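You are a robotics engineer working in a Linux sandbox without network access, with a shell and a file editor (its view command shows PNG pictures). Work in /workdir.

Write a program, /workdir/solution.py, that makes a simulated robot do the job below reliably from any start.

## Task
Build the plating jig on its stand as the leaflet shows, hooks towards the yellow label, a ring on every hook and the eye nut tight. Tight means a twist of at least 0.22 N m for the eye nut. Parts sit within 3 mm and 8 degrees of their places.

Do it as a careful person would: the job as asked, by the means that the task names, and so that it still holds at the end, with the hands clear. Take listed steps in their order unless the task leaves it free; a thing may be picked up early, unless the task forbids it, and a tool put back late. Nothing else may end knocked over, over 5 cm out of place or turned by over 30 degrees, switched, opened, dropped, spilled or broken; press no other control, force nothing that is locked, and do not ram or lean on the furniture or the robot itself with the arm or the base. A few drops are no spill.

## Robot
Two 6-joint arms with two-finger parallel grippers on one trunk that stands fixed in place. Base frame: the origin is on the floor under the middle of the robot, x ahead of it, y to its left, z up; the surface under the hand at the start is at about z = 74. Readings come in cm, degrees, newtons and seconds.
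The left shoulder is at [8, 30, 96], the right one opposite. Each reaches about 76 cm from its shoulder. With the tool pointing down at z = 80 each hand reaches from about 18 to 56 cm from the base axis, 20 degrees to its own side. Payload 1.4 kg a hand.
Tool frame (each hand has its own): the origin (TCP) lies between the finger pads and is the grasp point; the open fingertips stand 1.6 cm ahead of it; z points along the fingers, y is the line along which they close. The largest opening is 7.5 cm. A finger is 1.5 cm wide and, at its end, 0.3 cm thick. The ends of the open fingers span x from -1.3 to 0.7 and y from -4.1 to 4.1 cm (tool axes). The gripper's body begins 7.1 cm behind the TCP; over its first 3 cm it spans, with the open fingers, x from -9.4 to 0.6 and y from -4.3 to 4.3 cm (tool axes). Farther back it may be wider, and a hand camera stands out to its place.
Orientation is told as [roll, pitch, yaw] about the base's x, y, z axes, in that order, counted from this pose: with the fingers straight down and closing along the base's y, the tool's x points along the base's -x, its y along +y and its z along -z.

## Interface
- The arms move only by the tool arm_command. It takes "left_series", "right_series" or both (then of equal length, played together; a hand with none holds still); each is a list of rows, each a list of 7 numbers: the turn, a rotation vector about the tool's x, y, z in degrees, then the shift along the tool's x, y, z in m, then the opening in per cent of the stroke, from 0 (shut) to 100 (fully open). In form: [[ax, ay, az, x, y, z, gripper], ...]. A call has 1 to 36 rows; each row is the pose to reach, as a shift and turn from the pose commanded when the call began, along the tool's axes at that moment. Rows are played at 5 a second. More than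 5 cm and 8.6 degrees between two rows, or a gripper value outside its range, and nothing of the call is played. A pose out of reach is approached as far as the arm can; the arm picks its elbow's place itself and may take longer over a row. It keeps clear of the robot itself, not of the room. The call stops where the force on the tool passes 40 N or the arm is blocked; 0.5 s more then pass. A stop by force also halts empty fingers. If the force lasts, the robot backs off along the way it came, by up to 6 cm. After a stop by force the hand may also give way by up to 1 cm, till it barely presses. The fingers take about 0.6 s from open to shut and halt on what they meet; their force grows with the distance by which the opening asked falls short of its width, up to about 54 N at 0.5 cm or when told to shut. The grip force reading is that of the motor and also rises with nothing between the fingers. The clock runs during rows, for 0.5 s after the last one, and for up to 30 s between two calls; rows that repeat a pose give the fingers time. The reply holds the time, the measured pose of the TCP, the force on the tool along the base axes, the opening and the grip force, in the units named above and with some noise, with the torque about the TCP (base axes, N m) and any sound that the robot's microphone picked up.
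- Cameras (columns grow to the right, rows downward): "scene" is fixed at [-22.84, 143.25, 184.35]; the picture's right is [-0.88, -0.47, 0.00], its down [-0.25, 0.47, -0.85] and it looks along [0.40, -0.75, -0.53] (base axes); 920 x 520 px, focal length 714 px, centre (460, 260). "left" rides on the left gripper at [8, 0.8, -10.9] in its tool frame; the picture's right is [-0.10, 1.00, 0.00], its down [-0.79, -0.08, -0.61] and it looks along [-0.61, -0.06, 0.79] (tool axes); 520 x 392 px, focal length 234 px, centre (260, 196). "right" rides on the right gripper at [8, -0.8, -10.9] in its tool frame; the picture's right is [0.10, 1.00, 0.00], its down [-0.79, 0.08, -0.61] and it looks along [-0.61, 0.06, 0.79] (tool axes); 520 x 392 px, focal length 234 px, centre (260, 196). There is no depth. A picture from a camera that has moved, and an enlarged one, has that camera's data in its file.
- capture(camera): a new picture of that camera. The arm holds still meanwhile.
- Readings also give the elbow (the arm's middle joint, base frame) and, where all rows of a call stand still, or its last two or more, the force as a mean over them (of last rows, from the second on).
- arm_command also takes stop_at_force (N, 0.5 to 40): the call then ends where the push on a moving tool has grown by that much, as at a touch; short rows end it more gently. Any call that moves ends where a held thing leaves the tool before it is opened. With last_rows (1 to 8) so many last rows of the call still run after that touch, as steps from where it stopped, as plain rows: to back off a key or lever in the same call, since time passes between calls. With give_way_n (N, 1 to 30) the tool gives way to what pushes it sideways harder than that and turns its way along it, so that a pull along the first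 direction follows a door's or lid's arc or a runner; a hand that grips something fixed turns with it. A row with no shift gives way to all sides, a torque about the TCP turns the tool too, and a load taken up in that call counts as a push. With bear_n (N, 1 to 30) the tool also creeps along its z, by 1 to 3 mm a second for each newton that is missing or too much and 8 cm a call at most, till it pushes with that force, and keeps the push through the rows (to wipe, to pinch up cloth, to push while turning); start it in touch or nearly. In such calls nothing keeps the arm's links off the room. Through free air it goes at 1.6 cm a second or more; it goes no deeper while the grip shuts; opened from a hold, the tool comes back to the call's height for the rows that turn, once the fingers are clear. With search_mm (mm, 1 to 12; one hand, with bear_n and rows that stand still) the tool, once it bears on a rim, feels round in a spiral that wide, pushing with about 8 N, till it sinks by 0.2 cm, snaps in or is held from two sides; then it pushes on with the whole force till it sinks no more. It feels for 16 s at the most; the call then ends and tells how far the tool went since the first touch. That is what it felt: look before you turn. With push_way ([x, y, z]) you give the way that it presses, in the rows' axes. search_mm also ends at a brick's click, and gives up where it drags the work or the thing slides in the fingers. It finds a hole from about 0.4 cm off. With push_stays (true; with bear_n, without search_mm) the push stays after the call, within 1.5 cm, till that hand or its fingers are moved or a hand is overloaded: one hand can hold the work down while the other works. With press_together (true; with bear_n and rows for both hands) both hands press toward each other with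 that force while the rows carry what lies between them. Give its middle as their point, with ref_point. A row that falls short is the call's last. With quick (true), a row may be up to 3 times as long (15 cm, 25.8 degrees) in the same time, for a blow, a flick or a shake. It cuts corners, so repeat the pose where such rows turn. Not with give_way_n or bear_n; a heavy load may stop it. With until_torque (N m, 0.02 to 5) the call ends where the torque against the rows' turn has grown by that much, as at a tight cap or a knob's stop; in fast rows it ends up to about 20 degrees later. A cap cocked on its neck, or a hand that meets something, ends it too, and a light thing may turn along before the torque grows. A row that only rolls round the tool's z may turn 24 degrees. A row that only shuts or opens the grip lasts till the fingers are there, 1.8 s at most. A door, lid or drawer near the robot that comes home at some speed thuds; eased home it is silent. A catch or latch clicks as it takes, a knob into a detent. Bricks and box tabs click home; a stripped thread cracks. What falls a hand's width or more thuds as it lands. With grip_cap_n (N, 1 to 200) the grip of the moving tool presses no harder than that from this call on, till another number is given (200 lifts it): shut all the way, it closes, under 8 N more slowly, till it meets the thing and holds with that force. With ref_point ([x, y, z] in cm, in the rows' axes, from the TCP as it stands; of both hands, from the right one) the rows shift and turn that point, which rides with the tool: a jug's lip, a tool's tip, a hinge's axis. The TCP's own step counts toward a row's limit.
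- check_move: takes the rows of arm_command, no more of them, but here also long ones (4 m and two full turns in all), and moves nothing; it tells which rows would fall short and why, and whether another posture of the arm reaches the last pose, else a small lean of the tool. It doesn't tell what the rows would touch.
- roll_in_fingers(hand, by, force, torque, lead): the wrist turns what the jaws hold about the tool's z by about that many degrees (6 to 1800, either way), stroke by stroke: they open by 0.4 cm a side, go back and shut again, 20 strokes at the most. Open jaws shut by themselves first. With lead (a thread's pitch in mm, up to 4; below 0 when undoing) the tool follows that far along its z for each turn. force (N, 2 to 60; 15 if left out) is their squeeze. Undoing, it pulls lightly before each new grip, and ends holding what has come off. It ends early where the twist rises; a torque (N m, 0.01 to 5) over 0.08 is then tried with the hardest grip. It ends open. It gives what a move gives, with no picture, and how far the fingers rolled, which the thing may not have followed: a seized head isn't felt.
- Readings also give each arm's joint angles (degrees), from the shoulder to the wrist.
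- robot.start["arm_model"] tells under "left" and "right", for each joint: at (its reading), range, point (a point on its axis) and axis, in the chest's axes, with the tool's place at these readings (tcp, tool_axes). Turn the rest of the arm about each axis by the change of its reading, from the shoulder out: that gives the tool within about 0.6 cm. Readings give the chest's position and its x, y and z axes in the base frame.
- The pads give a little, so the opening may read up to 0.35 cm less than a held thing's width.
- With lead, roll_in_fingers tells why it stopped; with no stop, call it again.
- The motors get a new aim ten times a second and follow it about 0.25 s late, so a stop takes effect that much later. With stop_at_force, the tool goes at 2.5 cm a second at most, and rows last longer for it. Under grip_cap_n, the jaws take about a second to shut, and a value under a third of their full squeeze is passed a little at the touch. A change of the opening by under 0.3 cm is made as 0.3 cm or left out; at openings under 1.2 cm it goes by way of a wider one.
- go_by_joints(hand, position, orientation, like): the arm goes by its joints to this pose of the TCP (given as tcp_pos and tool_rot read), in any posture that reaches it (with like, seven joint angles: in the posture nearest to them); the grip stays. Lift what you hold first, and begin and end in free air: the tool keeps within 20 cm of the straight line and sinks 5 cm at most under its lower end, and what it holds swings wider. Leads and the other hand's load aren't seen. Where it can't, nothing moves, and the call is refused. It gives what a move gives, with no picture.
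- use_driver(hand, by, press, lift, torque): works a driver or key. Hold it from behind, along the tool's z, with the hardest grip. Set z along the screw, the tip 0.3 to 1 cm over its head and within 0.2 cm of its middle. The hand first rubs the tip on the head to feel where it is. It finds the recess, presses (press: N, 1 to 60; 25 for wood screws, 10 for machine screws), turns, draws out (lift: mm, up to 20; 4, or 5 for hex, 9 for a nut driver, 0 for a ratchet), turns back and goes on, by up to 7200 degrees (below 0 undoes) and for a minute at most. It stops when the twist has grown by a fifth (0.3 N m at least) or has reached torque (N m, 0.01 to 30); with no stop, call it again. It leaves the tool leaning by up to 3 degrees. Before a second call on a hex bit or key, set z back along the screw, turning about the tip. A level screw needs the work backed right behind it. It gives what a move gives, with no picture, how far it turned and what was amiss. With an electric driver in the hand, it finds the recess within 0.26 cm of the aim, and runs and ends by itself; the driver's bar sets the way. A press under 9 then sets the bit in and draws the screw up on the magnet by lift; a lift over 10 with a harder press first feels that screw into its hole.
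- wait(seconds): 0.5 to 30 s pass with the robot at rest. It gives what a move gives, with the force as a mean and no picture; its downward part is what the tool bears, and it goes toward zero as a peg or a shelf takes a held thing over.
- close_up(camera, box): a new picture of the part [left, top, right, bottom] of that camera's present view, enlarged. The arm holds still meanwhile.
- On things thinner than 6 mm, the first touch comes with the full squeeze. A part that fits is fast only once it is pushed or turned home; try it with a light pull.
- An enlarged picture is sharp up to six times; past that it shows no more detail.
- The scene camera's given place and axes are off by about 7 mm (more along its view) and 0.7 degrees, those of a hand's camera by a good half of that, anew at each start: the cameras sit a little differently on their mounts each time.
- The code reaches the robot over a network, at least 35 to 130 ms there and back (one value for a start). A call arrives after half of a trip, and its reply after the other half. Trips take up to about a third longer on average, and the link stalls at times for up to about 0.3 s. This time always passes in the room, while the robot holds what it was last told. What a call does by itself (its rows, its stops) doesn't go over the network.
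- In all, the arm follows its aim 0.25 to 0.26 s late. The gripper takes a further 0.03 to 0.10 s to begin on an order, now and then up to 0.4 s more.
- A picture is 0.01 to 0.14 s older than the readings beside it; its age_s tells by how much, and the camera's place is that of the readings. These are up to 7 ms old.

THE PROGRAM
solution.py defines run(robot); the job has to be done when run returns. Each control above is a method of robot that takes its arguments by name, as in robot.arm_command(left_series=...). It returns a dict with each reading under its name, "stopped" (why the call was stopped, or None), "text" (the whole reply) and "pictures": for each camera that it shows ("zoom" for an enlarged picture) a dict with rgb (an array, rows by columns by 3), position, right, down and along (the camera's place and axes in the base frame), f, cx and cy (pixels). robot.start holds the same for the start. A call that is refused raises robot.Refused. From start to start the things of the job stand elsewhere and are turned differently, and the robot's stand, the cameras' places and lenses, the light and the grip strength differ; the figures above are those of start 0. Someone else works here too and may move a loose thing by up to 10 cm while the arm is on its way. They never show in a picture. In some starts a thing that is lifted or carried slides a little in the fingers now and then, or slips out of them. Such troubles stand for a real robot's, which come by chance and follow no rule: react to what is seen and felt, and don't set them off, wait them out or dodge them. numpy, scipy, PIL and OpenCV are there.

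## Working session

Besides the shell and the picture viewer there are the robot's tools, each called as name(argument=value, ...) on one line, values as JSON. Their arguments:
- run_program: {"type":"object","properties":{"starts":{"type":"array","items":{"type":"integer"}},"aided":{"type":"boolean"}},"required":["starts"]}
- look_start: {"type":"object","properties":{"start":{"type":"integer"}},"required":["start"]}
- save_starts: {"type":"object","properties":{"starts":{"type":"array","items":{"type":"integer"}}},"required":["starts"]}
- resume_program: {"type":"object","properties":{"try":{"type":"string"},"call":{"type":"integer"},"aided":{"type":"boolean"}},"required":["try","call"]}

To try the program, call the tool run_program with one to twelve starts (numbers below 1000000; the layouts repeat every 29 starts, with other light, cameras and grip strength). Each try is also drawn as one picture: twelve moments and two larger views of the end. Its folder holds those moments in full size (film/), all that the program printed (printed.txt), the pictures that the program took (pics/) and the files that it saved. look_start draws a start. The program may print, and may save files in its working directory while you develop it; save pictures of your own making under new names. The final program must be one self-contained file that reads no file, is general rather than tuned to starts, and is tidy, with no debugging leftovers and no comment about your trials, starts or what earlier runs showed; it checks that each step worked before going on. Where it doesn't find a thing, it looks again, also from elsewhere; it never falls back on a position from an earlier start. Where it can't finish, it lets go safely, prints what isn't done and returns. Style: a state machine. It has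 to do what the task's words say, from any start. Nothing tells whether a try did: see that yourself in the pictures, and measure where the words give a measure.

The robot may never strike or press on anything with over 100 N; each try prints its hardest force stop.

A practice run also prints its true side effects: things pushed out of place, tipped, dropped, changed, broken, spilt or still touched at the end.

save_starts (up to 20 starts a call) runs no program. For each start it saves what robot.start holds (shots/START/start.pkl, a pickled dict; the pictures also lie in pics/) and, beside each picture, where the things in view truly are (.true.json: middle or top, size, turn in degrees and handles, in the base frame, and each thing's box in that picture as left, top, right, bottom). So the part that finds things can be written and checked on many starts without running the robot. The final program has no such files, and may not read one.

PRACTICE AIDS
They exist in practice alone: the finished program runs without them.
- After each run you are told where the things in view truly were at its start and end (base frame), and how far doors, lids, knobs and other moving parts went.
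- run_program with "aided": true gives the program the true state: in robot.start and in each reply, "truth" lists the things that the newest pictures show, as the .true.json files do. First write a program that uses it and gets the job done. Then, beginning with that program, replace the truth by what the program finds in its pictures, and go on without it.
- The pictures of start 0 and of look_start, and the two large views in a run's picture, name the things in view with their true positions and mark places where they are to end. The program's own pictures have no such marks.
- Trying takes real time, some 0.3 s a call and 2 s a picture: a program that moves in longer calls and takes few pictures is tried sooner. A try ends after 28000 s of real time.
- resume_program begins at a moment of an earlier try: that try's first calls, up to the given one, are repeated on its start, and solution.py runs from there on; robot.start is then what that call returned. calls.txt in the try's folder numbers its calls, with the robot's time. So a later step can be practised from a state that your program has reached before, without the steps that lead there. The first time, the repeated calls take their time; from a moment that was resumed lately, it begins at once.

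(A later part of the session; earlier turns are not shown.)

```bash
cd /workdir; cat src/a_head.py src/b_shapes.py; cat dev/hooks.py
```

```text
"""Builds the plating jig: tubes, hook bars, rings, washer and eye nut, in the leaflet's order.

One Kalman filter holds the arms' calibration, the cameras' mounts and the pose of every thing; it is fed by
fitting the things' outlines to pictures. A sampling planner picks hand, grasp and path for each part, and a
state machine takes each part from "find" to "check". Lengths are in cm, angles in degrees unless noted.
"""
import itertools
import math
from collections import namedtuple
from functools import lru_cache

import cv2
import numpy as np
from scipy.optimize import linear_sum_assignment
from scipy.sparse.csgraph import shortest_path
from scipy.spatial import ConvexHull
from scipy.spatial.distance import cdist

TABLE = 74.0
SIDES = {"left": 1.0, "right": -1.0}
RANDOM = np.random.default_rng(0)


class Trouble(Exception):
    """A step did not work out; the state machine decides what comes next."""


# ---------------------------------------------------------------- poses

def unit(v):
    v = np.asarray(v, float)
    return v / (np.linalg.norm(v, axis=-1, keepdims=True) + 1e-12)


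def rotation(vector):
    """Rotation matrix of a rotation vector in radians."""
    return cv2.Rodrigues(np.asarray(vector, float))[0]


def rotation_vector(R):
    axis = np.array([R[2, 1] - R[1, 2], R[0, 2] - R[2, 0], R[1, 0] - R[0, 1]]) / 2
    sine, cosine = np.linalg.norm(axis), (np.trace(R) - 1) / 2
    if sine < 1e-6:
        return axis if cosine > 0 else cv2.Rodrigues(np.ascontiguousarray(R))[0].ravel()
    return axis * math.atan2(sine, cosine) / sine


def turn(axis, degrees):
    """Pose (or stack of poses) turned about the x, y or z axis."""
    a = np.radians(np.asarray(degrees, float))
    T = np.zeros(a.shape + (4, 4))
    k = "xyz".index(axis)
    i, j = (k + 1) % 3, (k + 2) % 3
    T[..., k, k] = T[..., 3, 3] = 1
    T[..., i, i] = T[..., j, j] = np.cos(a)
    T[..., j, i] = np.sin(a)
    T[..., i, j] = -np.sin(a)
    return T


def shift(x=0.0, y=0.0, z=0.0):
    """Pose (or stack of poses) shifted from the origin."""
    p = np.stack(np.broadcast_arrays(x, y, z), -1)
    T = np.tile(np.eye(4), p.shape[:-1] + (1, 1))
    T[..., :3, 3] = p
    return T


def pose(R, p):
    T = np.eye(4)
    T[:3, :3], T[:3, 3] = R, p
    return T


def inverse(T):
    return np.linalg.inv(T)


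def carry(T, points):
    """Points of a frame, seen from its parent."""
    return np.asarray(points, float) @ np.swapaxes(T[..., :3, :3], -1, -2) + (
        T[:3, 3] if T.ndim == 2 else T[..., None, :3, 3])


def nudge(step):
    """Pose of a small step: three shifts and a rotation vector in radians."""
    return pose(rotation(step[3:]), step[:3])


def step_of(T):
    return np.r_[T[:3, 3], rotation_vector(T[:3, :3])]


def apart(A, B):
    """Distance and angle between two poses."""
    step = step_of(inverse(A) @ B)
    return np.linalg.norm(step[:3]), math.degrees(np.linalg.norm(step[3:]))


def spread(*sigmas):
    """Covariance of a pose from standard deviations: (shift, angle) or three shifts and three angles."""
    s = np.repeat(np.array(sigmas, float), 6 // len(sigmas))
    return np.diag(np.r_[s[:3], np.radians(s[3:])] ** 2)


def ramp(x, low, high):
    return np.clip((x - low) / (high - low), 0, 1)


def azimuth_of(v):
    return math.degrees(math.atan2(v[1], v[0]))


DOWN = turn("y", 180)


def pointing(azimuth, pitch, roll=0.0):
    """Tool orientation: fingers raised by pitch from straight down, towards the azimuth."""
    return turn("z", azimuth) @ turn("y", -np.asarray(pitch)) @ DOWN @ turn("z", roll)


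# ---------------------------------------------------------------- the arms' kinematics

LIMITS = np.array([[-148, 173], [-88, 118], [2, 175], [-88, 88], [2, 178], [-118, 118]], float)
UPPER_ARM, FOREARM, FOREARM_RISE, WRIST, HAND, HAND_OFFSET, SHOULDER = 26.4, 24.5, 6.0, 7.4, 16.63, 4.4, 2.0
JOINT_AXES = (2, 1, 1, 1, 0, 2)


def links(sign, q):
    """Frames of the six joints and of the tool, from the arm's base; sign is 1 on the left."""
    q = np.asarray(q, float)
    base = turn("z", -sign * q[..., 0])
    shoulder = base @ shift(SHOULDER) @ turn("y", q[..., 1])
    elbow = shoulder @ shift(z=UPPER_ARM) @ turn("y", q[..., 2] - 90)
    wrist = elbow @ shift(FOREARM, 0, FOREARM_RISE) @ turn("y", q[..., 3] - 90)
    swing = wrist @ shift(z=-WRIST) @ turn("x", sign * (q[..., 4] - 90))
    roll = swing @ turn("z", sign * q[..., 5])
    return base, shoulder, elbow, wrist, swing, roll, roll @ shift(-HAND_OFFSET, 0, -HAND) @ DOWN


def moments(sign, q, weights):
    """Joint torques in N m that hold up some weights: each a link's number, a point on it, and newtons."""
    frames, torques = links(sign, q), np.zeros(np.shape(q))
    for link, point, newtons in weights:
        place = (frames[link] @ [*point, 1])[..., :3]
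        for k, T in enumerate(frames[:min(link + 1, 6)]):
            torques[..., k] += np.cross(T[..., :3, JOINT_AXES[k]], place - T[..., :3, 3])[..., 2] * newtons / 100
    return torques * [-sign, 1, 1, 1, sign, sign]


def joints_for(sign, T):
    """Joint angles for tool poses in the arm's base, and how many degrees they have to spare."""
    R = T[..., :3, :3]
    V = T[..., :3, 3] - R @ [HAND_OFFSET, 0, HAND]
    azimuth = np.degrees(np.arctan2(V[..., 1], V[..., 0]))
    level = turn("z", -azimuth)[..., :3, :3] @ R
    pitch = np.arctan2(-level[..., 0, 2], -level[..., 2, 2])
    swing = np.degrees(np.arcsin(np.clip(level[..., 1, 2], -1, 1)))
    out = np.hypot(V[..., 0], V[..., 1]) - SHOULDER + WRIST * np.sin(pitch)
    up = V[..., 2] + WRIST * np.cos(pitch)
    fore = math.hypot(FOREARM, FOREARM_RISE)
    cosine = (out ** 2 + up ** 2 - UPPER_ARM ** 2 - fore ** 2) / (2 * UPPER_ARM * fore)
    bend = np.arccos(np.clip(cosine, -1, 1))
    shoulder = np.degrees(np.arctan2(out, up) - np.arctan2(fore * np.sin(bend), UPPER_ARM + fore * np.cos(bend)))
    elbow = np.degrees(bend + math.atan2(FOREARM_RISE, FOREARM))
    wrist = (np.degrees(pitch) - shoulder - elbow) % 360 - 180
    rest = (turn("x", -swing) @ turn("y", -np.degrees(pitch)))[..., :3, :3] @ level @ DOWN[:3, :3]
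    roll = np.degrees(np.arctan2(rest[..., 1, 0], rest[..., 0, 0]))
    q = np.stack([-sign * azimuth, shoulder, elbow, wrist, 90 + sign * swing, sign * roll], -1)
    spare = np.minimum(q - LIMITS[:, 0], LIMITS[:, 1] - q)
    spare[..., 2] = np.minimum(spare[..., 2], (np.degrees(bend) - 14) / 2 - 100 * np.maximum(cosine - 1, 0))
    spare[..., 4] -= 8
    return q, spare.min(-1)


# ---------------------------------------------------------------- shapes of the things

def block(xs, ys, zs):
    return np.array([[x, y, z] for x in xs for y in ys for z in zs], float)


def circle(radius, count, z=0.0):
    a = np.arange(count) * 2 * math.pi / count
    return np.c_[radius * np.cos(a), radius * np.sin(a), np.full(count, z)]


def drum(radius, low, high, count=32):
    return np.vstack([circle(radius, count, low), circle(radius, count, high)])


def upright_circle(radius, z=0.0):
    return circle(radius, 48)[:, [2, 0, 1]] + [0, 0, z]


def rounded_triangle(side, radius):
    """Centre line of a triangle in the y-z plane, apex up, about its centroid."""
    points = []
    for corner in (90, 210, 330):
        centre = side / math.sqrt(3) * np.array([math.cos(math.radians(corner)), math.sin(math.radians(corner))])
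        arc = np.radians(corner + np.linspace(-60, 60, 5))
        points += list(centre + radius * np.c_[np.cos(arc), np.sin(arc)])
        ahead = np.array([math.cos(math.radians(corner + 150)), math.sin(math.radians(corner + 150))])
        points += list(points[-1] + np.arange(1, 12)[:, None] / 12 * side * ahead)
    return np.c_[np.zeros(len(points)), points]


class Shape:
    """Painted convex pieces and at most one closed wire.

    slim is half the width of its thinnest telling part; rough is how far its outline may be misjudged.
    """

    def __init__(self, pieces=(), wire=None, slim=0.5, rough=0.02):
        self.pieces, self.wire, self.slim, self.rough = pieces, wire, slim, rough
        self.paints = np.array([paint for _, paint in pieces] + ([wire[2]] if wire else []))
        self.planes, self.first = np.zeros((0, 4)), []
        self.ends, self.faces, self.owner = np.zeros((0, 2, 3)), np.zeros((0, 2, 4)), np.zeros(0, int)
        for index, (points, _) in enumerate(pieces):
            hull = ConvexHull(points)
            self.first.append(len(self.planes))
            self.planes = np.vstack([self.planes, np.unique(hull.equations.round(5) + 0.0, axis=0)])
            creases = [(np.delete(corners, k), [face, other])
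                       for face, (corners, others) in enumerate(zip(hull.simplices, hull.neighbors))
                       for k, other in enumerate(others)
                       if other > face and hull.equations[face, :3] @ hull.equations[other, :3] < 0.9999]
            self.ends = np.vstack([self.ends, [points[corners] for corners, _ in creases]])
            self.faces = np.vstack([self.faces, [hull.equations[pair] for _, pair in creases]])
            self.owner = np.r_[self.owner, [index] * len(creases)]
        self.boxes = np.array([[points.min(0), points.max(0)] for points, _ in pieces]
                              + ([[wire[0].min(0) - wire[1], wire[0].max(0) + wire[1]]] if wire else []))
        self.corners = block(*np.array([self.boxes[:, 0].min(0), self.boxes[:, 1].max(0)]).T)
        self.middle = self.corners.mean(0)
        self.radius = np.linalg.norm(self.corners[0] - self.middle)

    def depths(self, eye, rays):
        """How far along each ray each part is met; infinite for a miss."""
        found = []
        if self.first:
            slope = rays @ self.planes[:, :3].T
            t = -(self.planes[:, :3] @ eye + self.planes[:, 3]) / np.where(np.abs(slope) < 1e-9, 1e-9, slope)
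            enter = np.maximum.reduceat(np.where(slope < 0, t, -np.inf), self.first, 1)
            leave = np.minimum.reduceat(np.where(slope >= 0, t, np.inf), self.first, 1)
            found.append(np.where((enter < leave) & (enter > 0), enter, np.inf))
        if self.wire:
            line, length = self.wire[0] - eye, np.linalg.norm(rays, axis=1, keepdims=True)
            along = rays / length @ line.T
            hit = ((line ** 2).sum(1) - along ** 2 < self.wire[1] ** 2) & (along > 0)
            found.append(np.where(hit, along, np.inf).min(1, keepdims=True) / length)
        return np.hstack(found)

    def distance(self, points):
        """Distance of points from the shape, never overstated; negative inside."""
        beyond = np.maximum(self.boxes[:, 0] - points[:, None], points[:, None] - self.boxes[:, 1])
        distance = np.linalg.norm(np.maximum(beyond, 0), axis=2) + np.minimum(beyond.max(2), 0)
        if self.first:
            faces = np.maximum.reduceat(points @ self.planes[:, :3].T + self.planes[:, 3], self.first, 1)
            distance[:, :len(self.first)] = np.maximum(distance[:, :len(self.first)], faces)
        if self.wire:
            distance[:, -1] = cdist(points, self.wire[0]).min(1) - self.wire[1]
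        return distance.min(1)

    def rim(self, eye):
        """The outline as seen from the eye: its segments, their outward directions and their parts."""
        facing = self.faces[..., :3] @ eye + self.faces[..., 3] > 0
        on_rim = facing[:, 0] != facing[:, 1]
        ends, outward, owner = self.ends[on_rim], self.faces[on_rim, :, :3].sum(1), self.owner[on_rim]
        if self.wire:
            line = np.stack([self.wire[0], np.roll(self.wire[0], 1, 0)], 1)
            across = unit(np.cross(line[:, 1] - line[:, 0], line[:, 0] - eye))
            for side in (across, -across):
                ends = np.vstack([ends, line + self.wire[1] * side[:, None]])
                outward, owner = np.vstack([outward, side]), np.r_[owner, [len(self.first)] * len(line)]
        return ends, outward, owner


PLATE_TOP, POST_TOP, STUD_FOOT, STUD_TOP = 1.4, 23.8, 24.2, 26.0
TUBE_LENGTH, HUB_HEIGHT, WASHER_HEIGHT, EYE_CENTRE = 6.0, 1.6, 0.5, 3.55
HOOK_PLACES = (-12.0, -4.0, 4.0, 12.0)
HOOK_PROFILE = ((-0.5, 1.0), (-1.59, 1.0), (-2.18, 0.4), (-2.88, 0.4), (-3.68, 1.28))
DIP_X, DIP_Z = -2.53, 0.4
SLOT_PITCH, ROW_PITCH, RACK_FLOOR = 4.2, 7.8, 0.9


def bar_pieces():
    section = [(x * a, 0.74 + z * b) for x, z in ((0.52, 0.54), (0.45, 0.61)) for a in (1, -1) for b in (1, -1)]
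    pieces = [(block((-1.4, 1.4), (-1.4, 1.4), (0, HUB_HEIGHT)), "green")]
    pieces += [(np.array([(x, sign * y, z) for x, z in section for y in (1.4, 13.0)]), "green") for sign in (1, -1)]
    for place in HOOK_PLACES:
        for stretch in zip(HOOK_PROFILE, HOOK_PROFILE[1:]):
            corners = [(x, place + y, z - down) for x, z in stretch for y in (-0.28, 0.28) for down in (0, 0.27)]
            pieces.append((np.array(corners), "mirror"))
    return pieces


def rack_pieces():
    pieces = [(block((-8.6, 8.6), (-11.9, 11.9), (0, RACK_FLOOR)), "wood")]
    for slot in (np.arange(4) - 1.5) * SLOT_PITCH:
        pieces += [(block((slot + side * 0.35, slot + side * 0.85), (-11.4, 11.4), (RACK_FLOOR, 2.1)), "wood")
                   for side in (1, -1)]
    return pieces


@lru_cache(maxsize=None)
def hand_shape(opening):
    """Fingers and gripper body in the tool's frame."""
    pieces = [(block((-9.4, 0.6), (-4.5, 4.5), (-9.0, -7.1)), "gripper"),
              (drum(3.0, -19.0, -9.0, 8) - [HAND_OFFSET, 0, 0], "gripper")]
    stations = ((1.6, -0.55, 0.0, 0.22), (-1.5, -3.3, 0.0, 0.72), (-5.7, -7.0, 0.35, 2.7))
    for sign in (1, -1):
        for pair, paint in ((stations[:2], "finger"), (stations[1:], "gripper")):
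            pieces.append((np.array([(x, sign * (opening / 2 + y), z) for z, back, inner, outer in pair
                                     for x in (back, 0.62) for y in (inner, outer)]), paint))
        pieces.append((block((-9.4, 0.62), sign * (opening / 2 + np.array([0.35, 2.7])), (-7.1, -5.7)), "gripper"))
    return Shape(pieces, slim=0.6)


SHAPES = {
    "stand": Shape([(block((-6, 6), (-8.5, 8.5), (0, PLATE_TOP)), "grey"),
                    (np.vstack([block((-0.6, 0.6), (-0.6, 0.6), (PLATE_TOP, POST_TOP)),
                                block((-0.4, 0.4), (-0.4, 0.4), (STUD_FOOT,))]), "copper"),
                    (np.vstack([drum(0.36, STUD_FOOT, STUD_TOP - 0.2, 16), circle(0.31, 16, STUD_TOP)]), "copper")],
                   slim=0.6),
    "rack": Shape(rack_pieces()),
    "leaflet": Shape([(carry(turn("y", 30), block((0, 0.2), (-21, 21), (0, 30.7))), "paper")], slim=3.0, rough=0.3),
    "tube": Shape([(drum(1.4, -TUBE_LENGTH / 2, TUBE_LENGTH / 2), "yellow")], slim=1.0),
    "bar": Shape(bar_pieces(), slim=0.5),
    "washer": Shape([(drum(1.4, -WASHER_HEIGHT / 2, WASHER_HEIGHT / 2), "copper")], slim=0.4),
    "nut": Shape([(drum(1.2, 0, 1.4), "copper")]
                 + [(block((-0.25, 0.25), (0.58 * sign, 1.12 * sign), (1.4, 2.4)), "copper") for sign in (1, -1)],
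                 wire=(upright_circle(1.35, EYE_CENTRE), 0.35, "copper"), slim=0.35),
    "large ring": Shape(wire=(upright_circle(2.23), 0.22, "steel"), slim=0.2, rough=0.05),
    "triangle ring": Shape(wire=(rounded_triangle(3.5, 0.45), 0.2, "steel"), slim=0.2, rough=0.05),
    "small ring": Shape(wire=(upright_circle(1.55), 0.2, "brass"), slim=0.2, rough=0.04),
}
RING_KINDS = ("large ring", "triangle ring", "small ring")
RING_SLOTS = [(kind, shift((slot - 1.5) * SLOT_PITCH, (1 - row) * ROW_PITCH, RACK_FLOOR - SHAPES[kind].corners[0, 2]))
              for row, kind in enumerate(RING_KINDS) for slot in range(4)]
LINK_SHAPES = {1: Shape([(block((-3, 3), (-3.3, 3.3), (-3, UPPER_ARM + 3)), "robot")]),
               2: Shape([(block((-3, FOREARM + 3), (-3.3, 3.3), (0, FOREARM_RISE + 3)), "robot")]),
               3: Shape([(block((-3, 7), (-3.3, 3.3), (-WRIST - 3, 3)), "robot")])}
CHEST = Shape([(block((-20, 9), (-45, 45), (-16, -5)), "robot")])


@lru_cache(maxsize=None)
def hand_balls(sign):
    """Balls that fill the shut hand, in the tool's frame: centre, radius, extra room wanted, and way of opening."""
    rows = ((1.45, (-0.45, 0.45), 0.12, 0.17, 0), (0.7, (-1.1, -0.35, 0.38), 0.18, 0.22, 0),
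            (-0.3, (-1.9, -0.8, 0.3), 0.27, 0.3, 0), (-1.5, (-2.9, -1.3, 0.25), 0.37, 0.4, 0.1),
            (-3.0, (-4.0, -2.0, -0.1), 0.8, 0.7, 0.1), (-4.7, (-5.2, -2.8, -0.4), 1.25, 1.0, 0.2),
            (-6.4, (-8.2, -5.4, -2.8, -0.5), 1.5, 1.2, 0.2))
    balls = [(x, side * y, z, radius, room, side) for z, xs, y, radius, room in rows for x in xs for side in (1, -1)]
    balls += [(x, y, -8.05, 1.1, 0.2, 0) for x in (-8.5, -5.8, -3.0, -0.4) for y in (-3.5, -1.75, 0, 1.75, 3.5)]
    balls += [(-HAND_OFFSET, 0, -11.5, 3.3, 0.5, 0), (-HAND_OFFSET, 0, -HAND, 3.8, 0.8, 0), (2, 0, -12, 0.9, 0.3, 0),
              (5, 0, -12, 0.9, 0.3, 0), (8.8, 0.8 * sign, -11.9, 1.7, 0.2, 0)]
    return np.array(balls)


ARM_BALLS = {1: np.array([(0, 0, z, 4.2, 1.0) for z in (14, 20, UPPER_ARM)]),
             2: np.array([(x, 0, FOREARM_RISE, 3.8, 1.0) for x in (4, 9, 14, 19, FOREARM)]),
             3: np.array([(4, 0, -WRIST, 3.3, 1.0)])}


@lru_cache(maxsize=None)
def load_balls(kind):
    """Balls that fill a carried thing, in its own frame."""
    if kind == "bar":
        balls = [(0, y, 0.75, 0.7) for y in np.linspace(-12.4, 12.4, 19)] + [(0, 0, 0.8, 0.8)]
        balls += [(x, y, 0.7, 0.65) for y in HOOK_PLACES for x in (-1.8, -3.1)]
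    elif kind == "tube":
        balls = [(0, 0, z, 1.4) for z in (-1.6, 0, 1.6)]
    elif kind == "nut":
        balls = [(0, 0, 1.2, 1.2), (0, 0, EYE_CENTRE, 1.7)]
    elif kind == "washer":
        balls = [(*point, 0.25) for point in circle(1.15, 8)]
    else:
        balls = [(*point, SHAPES[kind].wire[1]) for point in SHAPES[kind].wire[0][::3]]
    return np.c_[balls, np.zeros((len(balls), 2))]


# ================= practice hooks =================
import pickle, time, os, sys, traceback, types
np.set_printoptions(precision=2, suppress=True, linewidth=200)
class OutOfTime(BaseException): pass
import signal
def _alarm(*a): raise OutOfTime()
try: signal.signal(signal.SIGVTALRM,_alarm);signal.setitimer(signal.ITIMER_VIRTUAL,900)
except Exception: pass
class Dev: limit=1500; n=0; calls=0; t=0; pend=None; verbose=True; log=None; stop=None
def six(T): return step_of(T)*[1,1,1,57.296,57.296,57.296]
def say(*a):
    if Dev.log is None: Dev.log=open('log.txt','w')
    print(f'[{Dev.t:.0f}s c{Dev.calls}]',*a,flush=True,file=Dev.log)
_print=print
def print(*a,**k):
    if 'file' not in k: say('!!',*a);_print(f'[{Dev.t:.0f}s]',*a,flush=True)
    else: _print(*a,**k)
class Spy:
    def __init__(s,robot): s.r=robot;s.start=robot.start;s.Refused=robot.Refused
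    def __getstate__(s): return {}
    def __getattr__(s,name):
        if name.startswith('__') or name=='r': raise AttributeError(name)
        f=getattr(s.r,name)
        def call(**kw):
            if Dev.t>Dev.limit or Dev.calls>Dev.limit*1.2 or time.process_time()>900: raise OutOfTime()
            r=f(**kw);Dev.calls+=1;Dev.t=r.get('time',Dev.t)
            if r.get('stopped'): say('STOPPED',r['stopped'])
            for line in r.get('text','').split('\n'):
                if any(w in line.lower() for w in('sound','heard','microphone','out of reach')): say('  >>',line)
            return r
        return call
def flush_picture():
    if Dev.pend is None: return
    view,name,marks=Dev.pend;Dev.pend=None
    im=np.ascontiguousarray(view.rgb[:,:,::-1].astype(np.uint8))
    for px,col in marks:
        for p in px: cv2.rectangle(im,(int(p[0]),int(p[1])),(int(p[0]),int(p[1])+1),col,-1)
    cv2.imwrite(name,np.ascontiguousarray(im[::-1,::-1]),[1,88])
_picture=Hand.picture
def picture(self,box=None):
    flush_picture();v=_picture(self,box);Dev.n+=1;v.n=Dev.n;v.side=self.side;v.call=Dev.calls;Dev.pend=(v,f'o{Dev.n:03d}.jpg',[]);return v
Hand.picture=picture
_fit=Bench.fit
def fit(self,view,thing,*a,**k):
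    if self.surveyed and getattr(Dev,'keep',0):
        view.refresh();T=thing.world()
        pickle.dump(dict(call=view.call,n=view.n,kind=thing.kind,camera=view.camera,cast=view.cast,T=T,prior=self.belief.relative(thing,view.frame,T[:3,3])[1],slack=thing.slack,
            things=[(t.kind,t.world()) for t in self.things if t is not thing and not t.lost],hands=[(h.width,h.frames(h.joints)) for h in self.hands],held=any(h.load is thing for h in self.hands)),open('fits.pkl','ab'))
    r=_fit(self,view,thing,*a,**k);f=thing.last_fit
    if r is not None:
        if Dev.pend and Dev.pend[0] is view:
            view.refresh();Dev.pend[2].append((view.project(outline(view,thing.shape,thing.world(),self.hiders(thing),7)[0]),(255,0,255) if r else (0,0,255)))
    if Dev.verbose and (self.surveyed or (thing.kind not in RING_KINDS and r is not None)): say(f'  p{view.n} {view.side[0]} f{view.focal:.0f} {thing.kind} {"ok" if r else "NO"} q{f.quality:.2f} n{f.count} s{f.surprise:.0f}',f.step*[1,1,1,57.3,57.3,57.3])
    return r
Bench.fit=fit
_steer=Hand.steer
def steer(self,goals,free=True,**o):
    before=self.joints.copy();r=_steer(self,goals,free,**o);T=self.frames(goals[-1])[-1]
    pickle.dump(dict(side=self.side,call=Dev.calls,state=getattr(Dev,'state',''),ran=r,free=free,goals=np.array(goals),before=before,aim=self.aim.copy(),reading=self.reading.copy(),joints=self.joints.copy(),heading=self.heading.copy(),lag=self.lag.copy(),
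        load=self.load and (self.load.kind,self.load.T),ft=self.reply[self.side+'_ft_force']+self.reply[self.side+'_wrist_torque']),open('moves.pkl','ab'))
    say(f'  mv {self.side[0]} {len(goals)} at',self.pose()[:3,3],'miss',self.miss(T),f'{apart(self.pose(),T)[1]:.1f} F',self.reply[self.side+'_ft_force'],'w',self.width);return r
Hand.steer=steer
_grip=Hand.grip
def grip(self,*a,**k):
    r=_grip(self,*a,**k);say('  grip',a,r,self.reply[self.side+'_grasp_force']);return r
Hand.grip=grip
def report(bench):
    for t in bench.things:
        if t.kind not in RING_KINDS: say(t.kind,six(t.world()),'LOST'*t.lost)
    for h in bench.hands: say(h.side,h.linkage.offsets,six(h.base.T),'lag',h.lag.T.ravel(),'cast',h.cast)
def checkpoint(b,name):
    m=types.ModuleType(__name__);m.__dict__.update(globals());old=sys.modules.get(__name__);sys.modules[__name__]=m
    t=b.bench.templates;b.bench.templates={};rs=[h.reply for h in b.bench.hands]
    for h in b.bench.hands: h.reply={k:v for k,v in h.reply.items() if k!='pictures'}
    pickle.dump((b,Dev.calls,Dev.n),open(name,'wb'));b.bench.templates=t
    if old is not None: sys.modules[__name__]=old
class Unp(pickle.Unpickler):
    def find_class(s,mod,name): return globals()[name] if name in globals() and not mod.startswith(('numpy','scipy','builtins','collections')) else super().find_class(mod,name)
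def restore(name,robot):
    b,Dev.calls,Dev.n=Unp(open(name,'rb')).load()
    for h in b.bench.hands: h.robot=robot
    for t in b.bench.things: t.shape=SHAPES[t.kind]
    return b
def traced(name):
    f=getattr(Builder,name)
    def g(self):
        say(f'== {name}',f'cpu {time.process_time():.0f}');Dev.state=name
        if name in('choose','let_nut_go'):
            checkpoint(self,f'ck{Dev.calls:04d}.pkl')
            if not getattr(Dev,'rep',0): Dev.rep=1;report(self.bench)
            if getattr(Dev,'only',None): self.berths=[b for k,b in enumerate(self.berths) if k in Dev.only];Dev.only=None
            if Dev.stop and Dev.stop(self): return self.finish
        r=f(self)
        if name=='choose' and r is not None and r.__name__=='reach':
            p=self.plan;say('  plan',p.hand.side,p.thing.kind,p.thing.world()[:3,3],'z',(p.thing.world()@p.grasp)[:3,2],'cost %.2f'%p.hold.cost,'w',p.hold.width,'to',(p.berth.base()@p.berth.rest)[:3,3])
        return r
    g.__name__=name;setattr(Builder,name,g)
for _n in 'survey search choose reach grasp pull bring thread hang set_down put_aside release check let_nut_go wind tighten inspect recover finish'.split():
    if hasattr(Builder,_n): traced(_n)
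def go(robot,ck=None,state='survey'):
    try:
        robot=Spy(robot);b=Builder(robot) if ck is None else restore(ck,robot)
        b.run(getattr(b,state))
        report(b.bench)
    except OutOfTime: _print('OUT OF TIME')
    finally: flush_picture()
```

```bash
cd /workdir; cat src/c_vision.py
```

```text
# ---------------------------------------------------------------- pictures

WOOD = np.array([0.21, 0.33, 5.05])
PAINTS = {
    "green": lambda red, warm, light: ramp(-red, 0.05, 0.35),
    "yellow": lambda red, warm, light: ramp(warm - 1.5 * red, 0.25, 0.6) * ramp(red, -0.1, 0),
    "copper": lambda red, warm, light: ramp(red, 0.29, 0.43) * ramp(warm - 1.5 * red, 0.35, 0.15),
    "grey": lambda red, warm, light: ramp(warm, 0.25, 0.1) * ramp(red, -0.25, -0.12),
    "finger": lambda red, warm, light: ramp(warm, 0.3, 0.15) * ramp(light, 4.9, 4.4),
    "paper": lambda red, warm, light: ramp(warm, 0.22, 0.12) * ramp(red, -0.12, -0.05) * ramp(light, 4.9, 5.15),
    "steel": lambda red, warm, light: ramp(warm + red, 0.6, 0.3) * ramp(red, -0.25, -0.12),
    "brass": lambda red, warm, light: ramp(warm, 0.55, 0.85),
    "table": lambda red, warm, light: ramp(abs(red - 0.22), 0.16, 0.1) * ramp(abs(warm - 0.38), 0.24, 0.16),
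}


class View:
    """One picture, with the frame of its camera and the camera's colour cast."""

    def __init__(self, picture, frame, cast):
        self.rgb, self.frame, self.cast = picture["rgb"].astype(np.float32), frame, cast
        self.focal, self.centre = picture["f"], np.array([picture["cx"], picture["cy"]])
        self.size = np.array(self.rgb.shape[1::-1])
        self.maps = {}
        self.refresh()

    def refresh(self):
        self.camera = self.frame.world()
        self.eye = self.camera[:3, 3]

    def local(self, points):
        return (points - self.eye) @ self.camera[:3, :3]

    def project(self, points):
        local = self.local(points)
        return self.centre + self.focal * local[..., :2] / np.maximum(local[..., 2:], 0.5)

    def rays(self, pixels):
        flat = (pixels - self.centre) / self.focal
        return np.concatenate([flat, np.ones(flat.shape[:-1] + (1,))], -1) @ self.camera[:3, :3].T

    def on_level(self, pixels, z):
        rays = self.rays(pixels)
        return self.eye + rays * (z - self.eye[2]) / np.minimum(rays[..., 2:], -1e-3)

    def inside(self, pixels, border=4):
        return np.all((pixels > border) & (pixels < self.size - border), -1)

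    def colour(self, rgb):
        """Redness, warmth and lightness, with the camera's cast taken out."""
        r, g, b = np.moveaxis(np.log(rgb + 6), -1, 0)
        return r - g - self.cast[0], g - b - self.cast[1], (r + g + b) / 3 - self.cast[2]

    def paint_map(self, paint, blur=0):
        if (paint, blur) not in self.maps:
            if blur:
                self.maps[paint, blur] = cv2.GaussianBlur(self.paint_map(paint), (0, 0), blur / 2)
            else:
                self.maps[paint, blur] = PAINTS[paint](*self.colour(self.rgb)).astype(np.float32)
        return self.maps[paint, blur]

    def slopes(self, points, normals, origin):
        """How the points move along their normals in the picture, per step of their thing about the origin."""
        local = self.local(points)
        gradient = np.c_[normals, -(normals * local[:, :2]).sum(1) / local[:, 2]] * self.focal / local[:, 2:]
        gradient = gradient @ self.camera[:3, :3].T
        return np.c_[gradient, np.cross(points - origin, gradient)]


def lookup(image, pixels):
    pixels = (pixels - 0.5).astype(np.float32)
    return cv2.remap(image, pixels[..., 0], pixels[..., 1], cv2.INTER_LINEAR, borderMode=cv2.BORDER_REPLICATE)


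def colour_cast(view):
    """How many samples of the table's wood show, and the camera's cast that they give."""
    pixels = view.project(block(np.arange(28, 62.0), np.arange(-25, 60.0), (TABLE,)))
    pixels = pixels[view.inside(pixels)]
    if len(pixels) < 300:
        return 0, view.cast
    red, warm, light = view.colour(lookup(view.rgb, pixels[None])[0])
    wood = (red > 0.08) & (red < 0.5) & (warm > 0.15) & (warm < 0.7) & (light > 4.2)
    if wood.sum() < 200:
        return 0, view.cast
    return wood.sum(), np.median([red[wood], warm[wood], light[wood]], 1) - WOOD + view.cast


def first_hits(view, pixels, shape, T):
    """Depth at which each pixel's ray meets each part of a shape."""
    rays, to_middle = view.rays(pixels), carry(T, shape.middle) - view.eye
    near = np.linalg.norm(np.cross(unit(rays), to_middle), axis=1) < shape.radius
    depths = np.full((len(pixels), len(shape.paints)), np.inf)
    if near.any():
        depths[near] = shape.depths((view.eye - T[:3, 3]) @ T[:3, :3], rays[near] @ T[:3, :3])
    return depths


def outline(view, shape, T, others, gap=6.0):
    """Points of a shape's outline that should show in the picture, their picture normals and their paints."""
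    ends, outward, owner = shape.rim((view.eye - T[:3, 3]) @ T[:3, :3])
    ends, outward = carry(T, ends), outward @ T[:3, :3].T
    pixels = view.project(ends)
    lengths = np.linalg.norm(np.diff(np.clip(pixels, -view.size, 2 * view.size), axis=1)[:, 0], axis=1)
    lengths *= np.isin(shape.paints[owner], list(PAINTS))
    counts = np.diff(np.r_[0, np.round(np.cumsum(np.minimum(lengths / gap, 120)))]).astype(int)
    which = np.repeat(np.arange(len(counts)), counts)
    share = (np.arange(len(which)) - (np.cumsum(counts) - counts)[which] + 0.5) / counts[which]
    along = ends[which, 1] - ends[which, 0]
    points = ends[which, 0] + along * share[:, None]
    shown = view.inside(view.project(points)) & (view.local(points)[:, 2] > 2)
    which, along, points = which[shown], along[shown], points[shown]
    pixels, depth, owner = view.project(points), view.local(points)[:, 2:], owner[which]
    normals = unit(view.project(points + along * 1e-3) - pixels)[:, ::-1] * [-1, 1]
    normals *= np.sign(((view.project(points + 1e-3 * outward[which]) - pixels) * normals).sum(1))[:, None]
    paints, count = shape.paints[owner], len(points)
    probes = np.vstack([pixels - 1.5 * normals, pixels + 3.0 * normals])
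    clear = np.ones(count, bool)
    for index, (other, place) in enumerate([(shape, T)] + others):
        hits = first_hits(view, probes, other, place)
        if index == 0:
            hits[np.arange(count), owner] = np.inf
        alike = np.isfinite(hits[count:]) & (paints[:, None] == other.paints)
        clear &= ~((np.minimum(hits[:count], hits[count:]) < depth - 0.1) | alike).any(1)
    return points[clear], normals[clear], paints[clear]


def find_edges(view, pixels, normals, paints, reach):
    """Where along each normal its paint ends, and how clearly."""
    offsets = np.arange(-reach - 4, reach + 5.0)
    line = pixels[:, None] + offsets[:, None] * normals[:, None]
    tangents = normals[:, None, ::-1] * [-1, 1]
    rgb = sum(lookup(view.rgb, line + k * tangents) for k in (-1, 0, 1)) / 3
    colour, painted = view.colour(rgb), np.zeros(rgb.shape[:2])
    for paint in set(paints):
        painted[paints == paint] = PAINTS[paint](*colour)[paints == paint]

    def mean_at(values, *places):
        return sum(values[:, k:k + 2 * reach + 1] for k in places) / len(places)

    jump = np.linalg.norm(mean_at(rgb, 3) - mean_at(rgb, 5), axis=2)
    score = (mean_at(painted, 1, 2, 3) - mean_at(painted, 5, 6, 7)) * (0.6 + 0.4 * ramp(jump, 0, 60))
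    places, rows = np.arange(-reach, reach + 1), np.arange(len(pixels))
    best = np.argmax(score * (1 - 0.4 * (places / (reach + 1)) ** 2), 1)
    near = rgb[rows[:, None], best[:, None] + np.arange(9)]
    change = np.maximum((-np.diff(near, axis=1) * (near[:, :2] - near[:, 7:]).mean(1)[:, None]).sum(2), 0)
    change[:, [0, -1]] = 0
    change = np.maximum(change - 0.3 * change.max(1, keepdims=True), 0)
    return places[best] + change @ (np.arange(8) - 3.5) / (change.sum(1) + 1e-9), score[rows, best]


def stepped(T, step, origin):
    """T after a step in world axes about the origin."""
    R = rotation(step[3:])
    return pose(R, origin - R @ origin + step[:3]) @ T


def coarse_step(view, shape, T, others, prior):
    """Random search, within the prior, for the step that lays the outline on its paints' borders."""
    origin = T[:3, 3]
    points, normals, paints = outline(view, shape, T, others)
    if len(points) < 8:
        return np.zeros(6)
    picked = RANDOM.permutation(len(points))[:90]
    points, normals, paints = points[picked], normals[picked], paints[picked]
    root = np.linalg.cholesky(prior)
    slopes = view.slopes(points, normals, origin) @ root
    stiffness = slopes.T @ slopes / len(points)
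    doubt = math.sqrt(np.trace(stiffness))
    if doubt < 1.0:
        return np.zeros(6)
    slim = shape.slim * view.focal / np.median(view.local(points)[:, 2])
    scale = max(min(doubt / 1.5, slim), 1.5)
    tries = RANDOM.normal(size=(int(np.clip(400 * doubt / scale, 400, 2000)), 6)) * 1.3
    tries[0] = 0
    for _ in range(4 + int(math.log2(scale))):
        steps = tries @ root.T
        pixels = view.project(points + steps[:, None, :3] + np.cross(steps[:, None, 3:], points - origin))
        score, blur = -0.008 * (tries ** 2).sum(1), 2 ** int(math.log2(scale))
        for paint in set(paints):
            image, k = view.paint_map(paint, blur), paints == paint
            inner, outer = (lookup(image, pixels[:, k] + sign * scale * normals[k]) for sign in (-1, 1))
            score += (inner - outer).sum(1) / len(points)
        best = tries[np.argsort(-score)[:12]]
        jitter = np.linalg.cholesky(np.linalg.inv(3 * np.eye(6) + stiffness / (0.7 * scale) ** 2))
        tries = np.vstack([best, np.repeat(best, 20, 0) + RANDOM.normal(size=(240, 6)) @ jitter.T])
        scale = max(scale * 0.6, 1.5)
    return root @ best[0]


class Fit:
    """A shape's outline fitted to a picture, starting from a pose T with a prior on steps about its origin."""

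    def __init__(self, view, shape, T, others, prior):
        origin, self.quality, self.count, self.surprise = T[:3, 3], 0.0, 0, 0.0
        self.step, self.pose = coarse_step(view, shape, T, others, prior), T
        certainty = np.linalg.inv(prior)
        for reach in (5, 3, 2):
            place = stepped(T, self.step, origin)
            points, normals, paints = outline(view, shape, place, others, 5.0)
            self.count = len(points)
            if self.count < 10:
                return
            offsets, score = find_edges(view, view.project(points), normals, paints, reach)
            slopes = np.c_[view.slopes(points, normals, place[:3, 3]), np.ones(self.count)]
            noise = np.hypot(0.4, shape.rough * view.focal / view.local(points)[:, 2])
            base = np.zeros((7, 7))
            base[:6, :6], base[6, 6] = certainty, 1 / (0.7 * np.median(noise)) ** 2
            change = np.zeros(7)
            for _ in range(4):
                miss = offsets - slopes @ change
                trust = (score > 0.2) / (1 + (miss / np.maximum(0.5 * reach, 1.5 * noise)) ** 2) ** 2
                weights = trust / noise ** 2 * min(1.0, 30 / (trust.sum() + 1e-9))
                total = base + slopes.T @ (slopes * weights[:, None])
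                change = np.linalg.solve(total, slopes.T @ (weights * offsets) - base @ np.r_[self.step, 0])
            self.step = np.r_[self.step[:3] + change[:3],
                              rotation_vector(rotation(change[3:6]) @ rotation(self.step[3:]))]
        total = np.linalg.inv(np.linalg.inv(total)[:6, :6])
        self.pose, self.information, self.pull = stepped(T, self.step, origin), total - certainty, total @ self.step
        self.quality = np.mean((score > 0.2) & (np.abs(offsets - slopes @ change) < np.maximum(1.2, 1.5 * noise)))
        self.surprise = self.step @ certainty @ self.step


# ---------------------------------------------------------------- what is believed about the poses

def skew(v):
    return np.array([[0, -v[2], v[1]], [v[2], 0, -v[0]], [-v[1], v[0], 0]])


class Belief:
    """Covariance of the errors of all frames, six numbers each."""

    def __init__(self):
        self.frames, self.covariance = [], np.zeros((0, 0))

    def enrol(self, frame):
        frame.slots = slice(len(self.covariance), len(self.covariance) + 6)
        self.frames.append(frame)
        self.covariance = np.pad(self.covariance, (0, 6))

    def snapshot(self):
        return self.covariance.copy(), [(frame, dict(vars(frame))) for frame in self.frames]

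    def restore(self, snapshot):
        self.covariance, self.frames = snapshot[0], [frame for frame, _ in snapshot[1]]
        for frame, state in snapshot[1]:
            vars(frame).update(state)

    def reset(self, frame, doubt):
        self.covariance[frame.slots] = self.covariance[:, frame.slots] = 0
        self.loosen(frame, doubt)

    def loosen(self, frame, doubt):
        self.covariance[frame.slots, frame.slots] += doubt

    def fade(self, frame, keep, doubt):
        """Lets a frame's offset fade towards zero and its covariance towards the given one."""
        frame.T = nudge(keep * step_of(frame.T))
        self.covariance[frame.slots] *= keep
        self.covariance[:, frame.slots] *= keep
        self.loosen(frame, doubt * (1 - keep ** 2))

    def relative(self, frame, reference, origin):
        """How the errors move a frame against another, about the origin, and the covariance of that."""
        effect = frame.effect(origin) - reference.effect(origin)
        return effect, effect @ self.covariance @ effect.T + spread(0.01, 0.02)

    def absorb(self, frame, camera, fit):
        """Takes in a fit of a frame's pose against a camera."""
        T = frame.world()
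        effect, prior = self.relative(frame, camera, T[:3, 3])
        posterior = np.linalg.inv(np.linalg.inv(prior) + fit.information)
        wanted = inverse(camera.world()) @ stepped(T, posterior @ fit.pull, T[:3, 3])
        gain = self.covariance @ effect.T @ np.linalg.inv(prior)
        self.covariance -= gain @ (prior - posterior) @ gain.T
        self.covariance = (self.covariance + self.covariance.T) / 2
        for _ in range(2 if np.linalg.norm(fit.step[3:]) > 0.02 else 1):
            goal, now = camera.world() @ wanted, frame.world()
            errors = gain @ np.r_[goal[:3, 3] - now[:3, 3], rotation_vector(goal[:3, :3] @ now[:3, :3].T)]
            for each in self.frames:
                each.correct(errors[each.slots])


class Frame:
    """An uncertain pose on a parent frame; None is the world."""

    def __init__(self, belief, parent, T, doubt):
        self.belief = belief
        belief.enrol(self)
        self.put(parent, T, doubt)

    def put(self, parent, T, doubt):
        self.parent, self.T = parent, T
        self.belief.reset(self, doubt)

    def world(self):
        return self.T if self.parent is None else self.parent.world() @ self.T

    def correct(self, errors):
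        self.T = self.T @ nudge(errors)

    def own_effect(self, origin):
        T = self.world()
        R = T[:3, :3]
        return np.block([[R, skew(T[:3, 3] - origin) @ R], [np.zeros((3, 3)), R]])

    def effect(self, origin):
        """This frame's step about the origin, in world axes, per error of every frame."""
        effect = np.zeros((6, len(self.belief.covariance))) if self.parent is None else self.parent.effect(origin)
        effect[:, self.slots] = self.own_effect(origin)
        return effect


class Linkage(Frame):
    """An arm from its base to its tool; its errors are the offsets of the joint readings."""

    def __init__(self, belief, base, sign, reading):
        self.sign, self.offsets = sign, np.zeros(6)
        super().__init__(belief, base, np.eye(4), np.diag(np.radians([1.5, 1.0, 1.5, 2.0, 2.5, 3.0]) ** 2))
        self.read(reading)

    def read(self, reading):
        self.reading = reading
        self.links = links(self.sign, reading + self.offsets)
        self.T = self.links[-1]

    def correct(self, errors):
        self.offsets = self.offsets + np.degrees(errors)
        self.read(self.reading)

    def own_effect(self, origin):
        base, senses = self.parent.world(), (-self.sign, 1, 1, 1, self.sign, self.sign)
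        columns = []
        for link, axis, sense in zip(self.links, JOINT_AXES, senses):
            T = base @ link
            columns.append(np.r_[np.cross(T[:3, 3] - origin, T[:3, axis]), T[:3, axis]] * sense)
        return np.array(columns).T


class Thing(Frame):
    """A frame with a shape. Its slack tells how far it may have moved on its parent since it was last seen."""

    def __init__(self, belief, kind, parent, T, doubt):
        self.kind, self.shape, self.last_fit = kind, SHAPES[kind], None
        super().__init__(belief, parent, T, doubt)

    def put(self, parent, T, doubt, slack=None):
        super().put(parent, T, doubt)
        self.slack, self.lost, self.guessed = doubt if slack is None else slack, False, False

    def stir(self, share):
        self.belief.loosen(self, self.slack * share ** 2)

    def middle(self):
        return carry(self.world(), self.shape.middle)


def in_own_axes(doubt, T):
    """A covariance of steps in a parent's frame, as one of steps of the thing at T."""
    back = T[:3, :3].T
    adjoint = np.block([[back, -back @ skew(T[:3, 3])], [np.zeros((3, 3)), back]])
    return adjoint @ doubt @ adjoint.T
```

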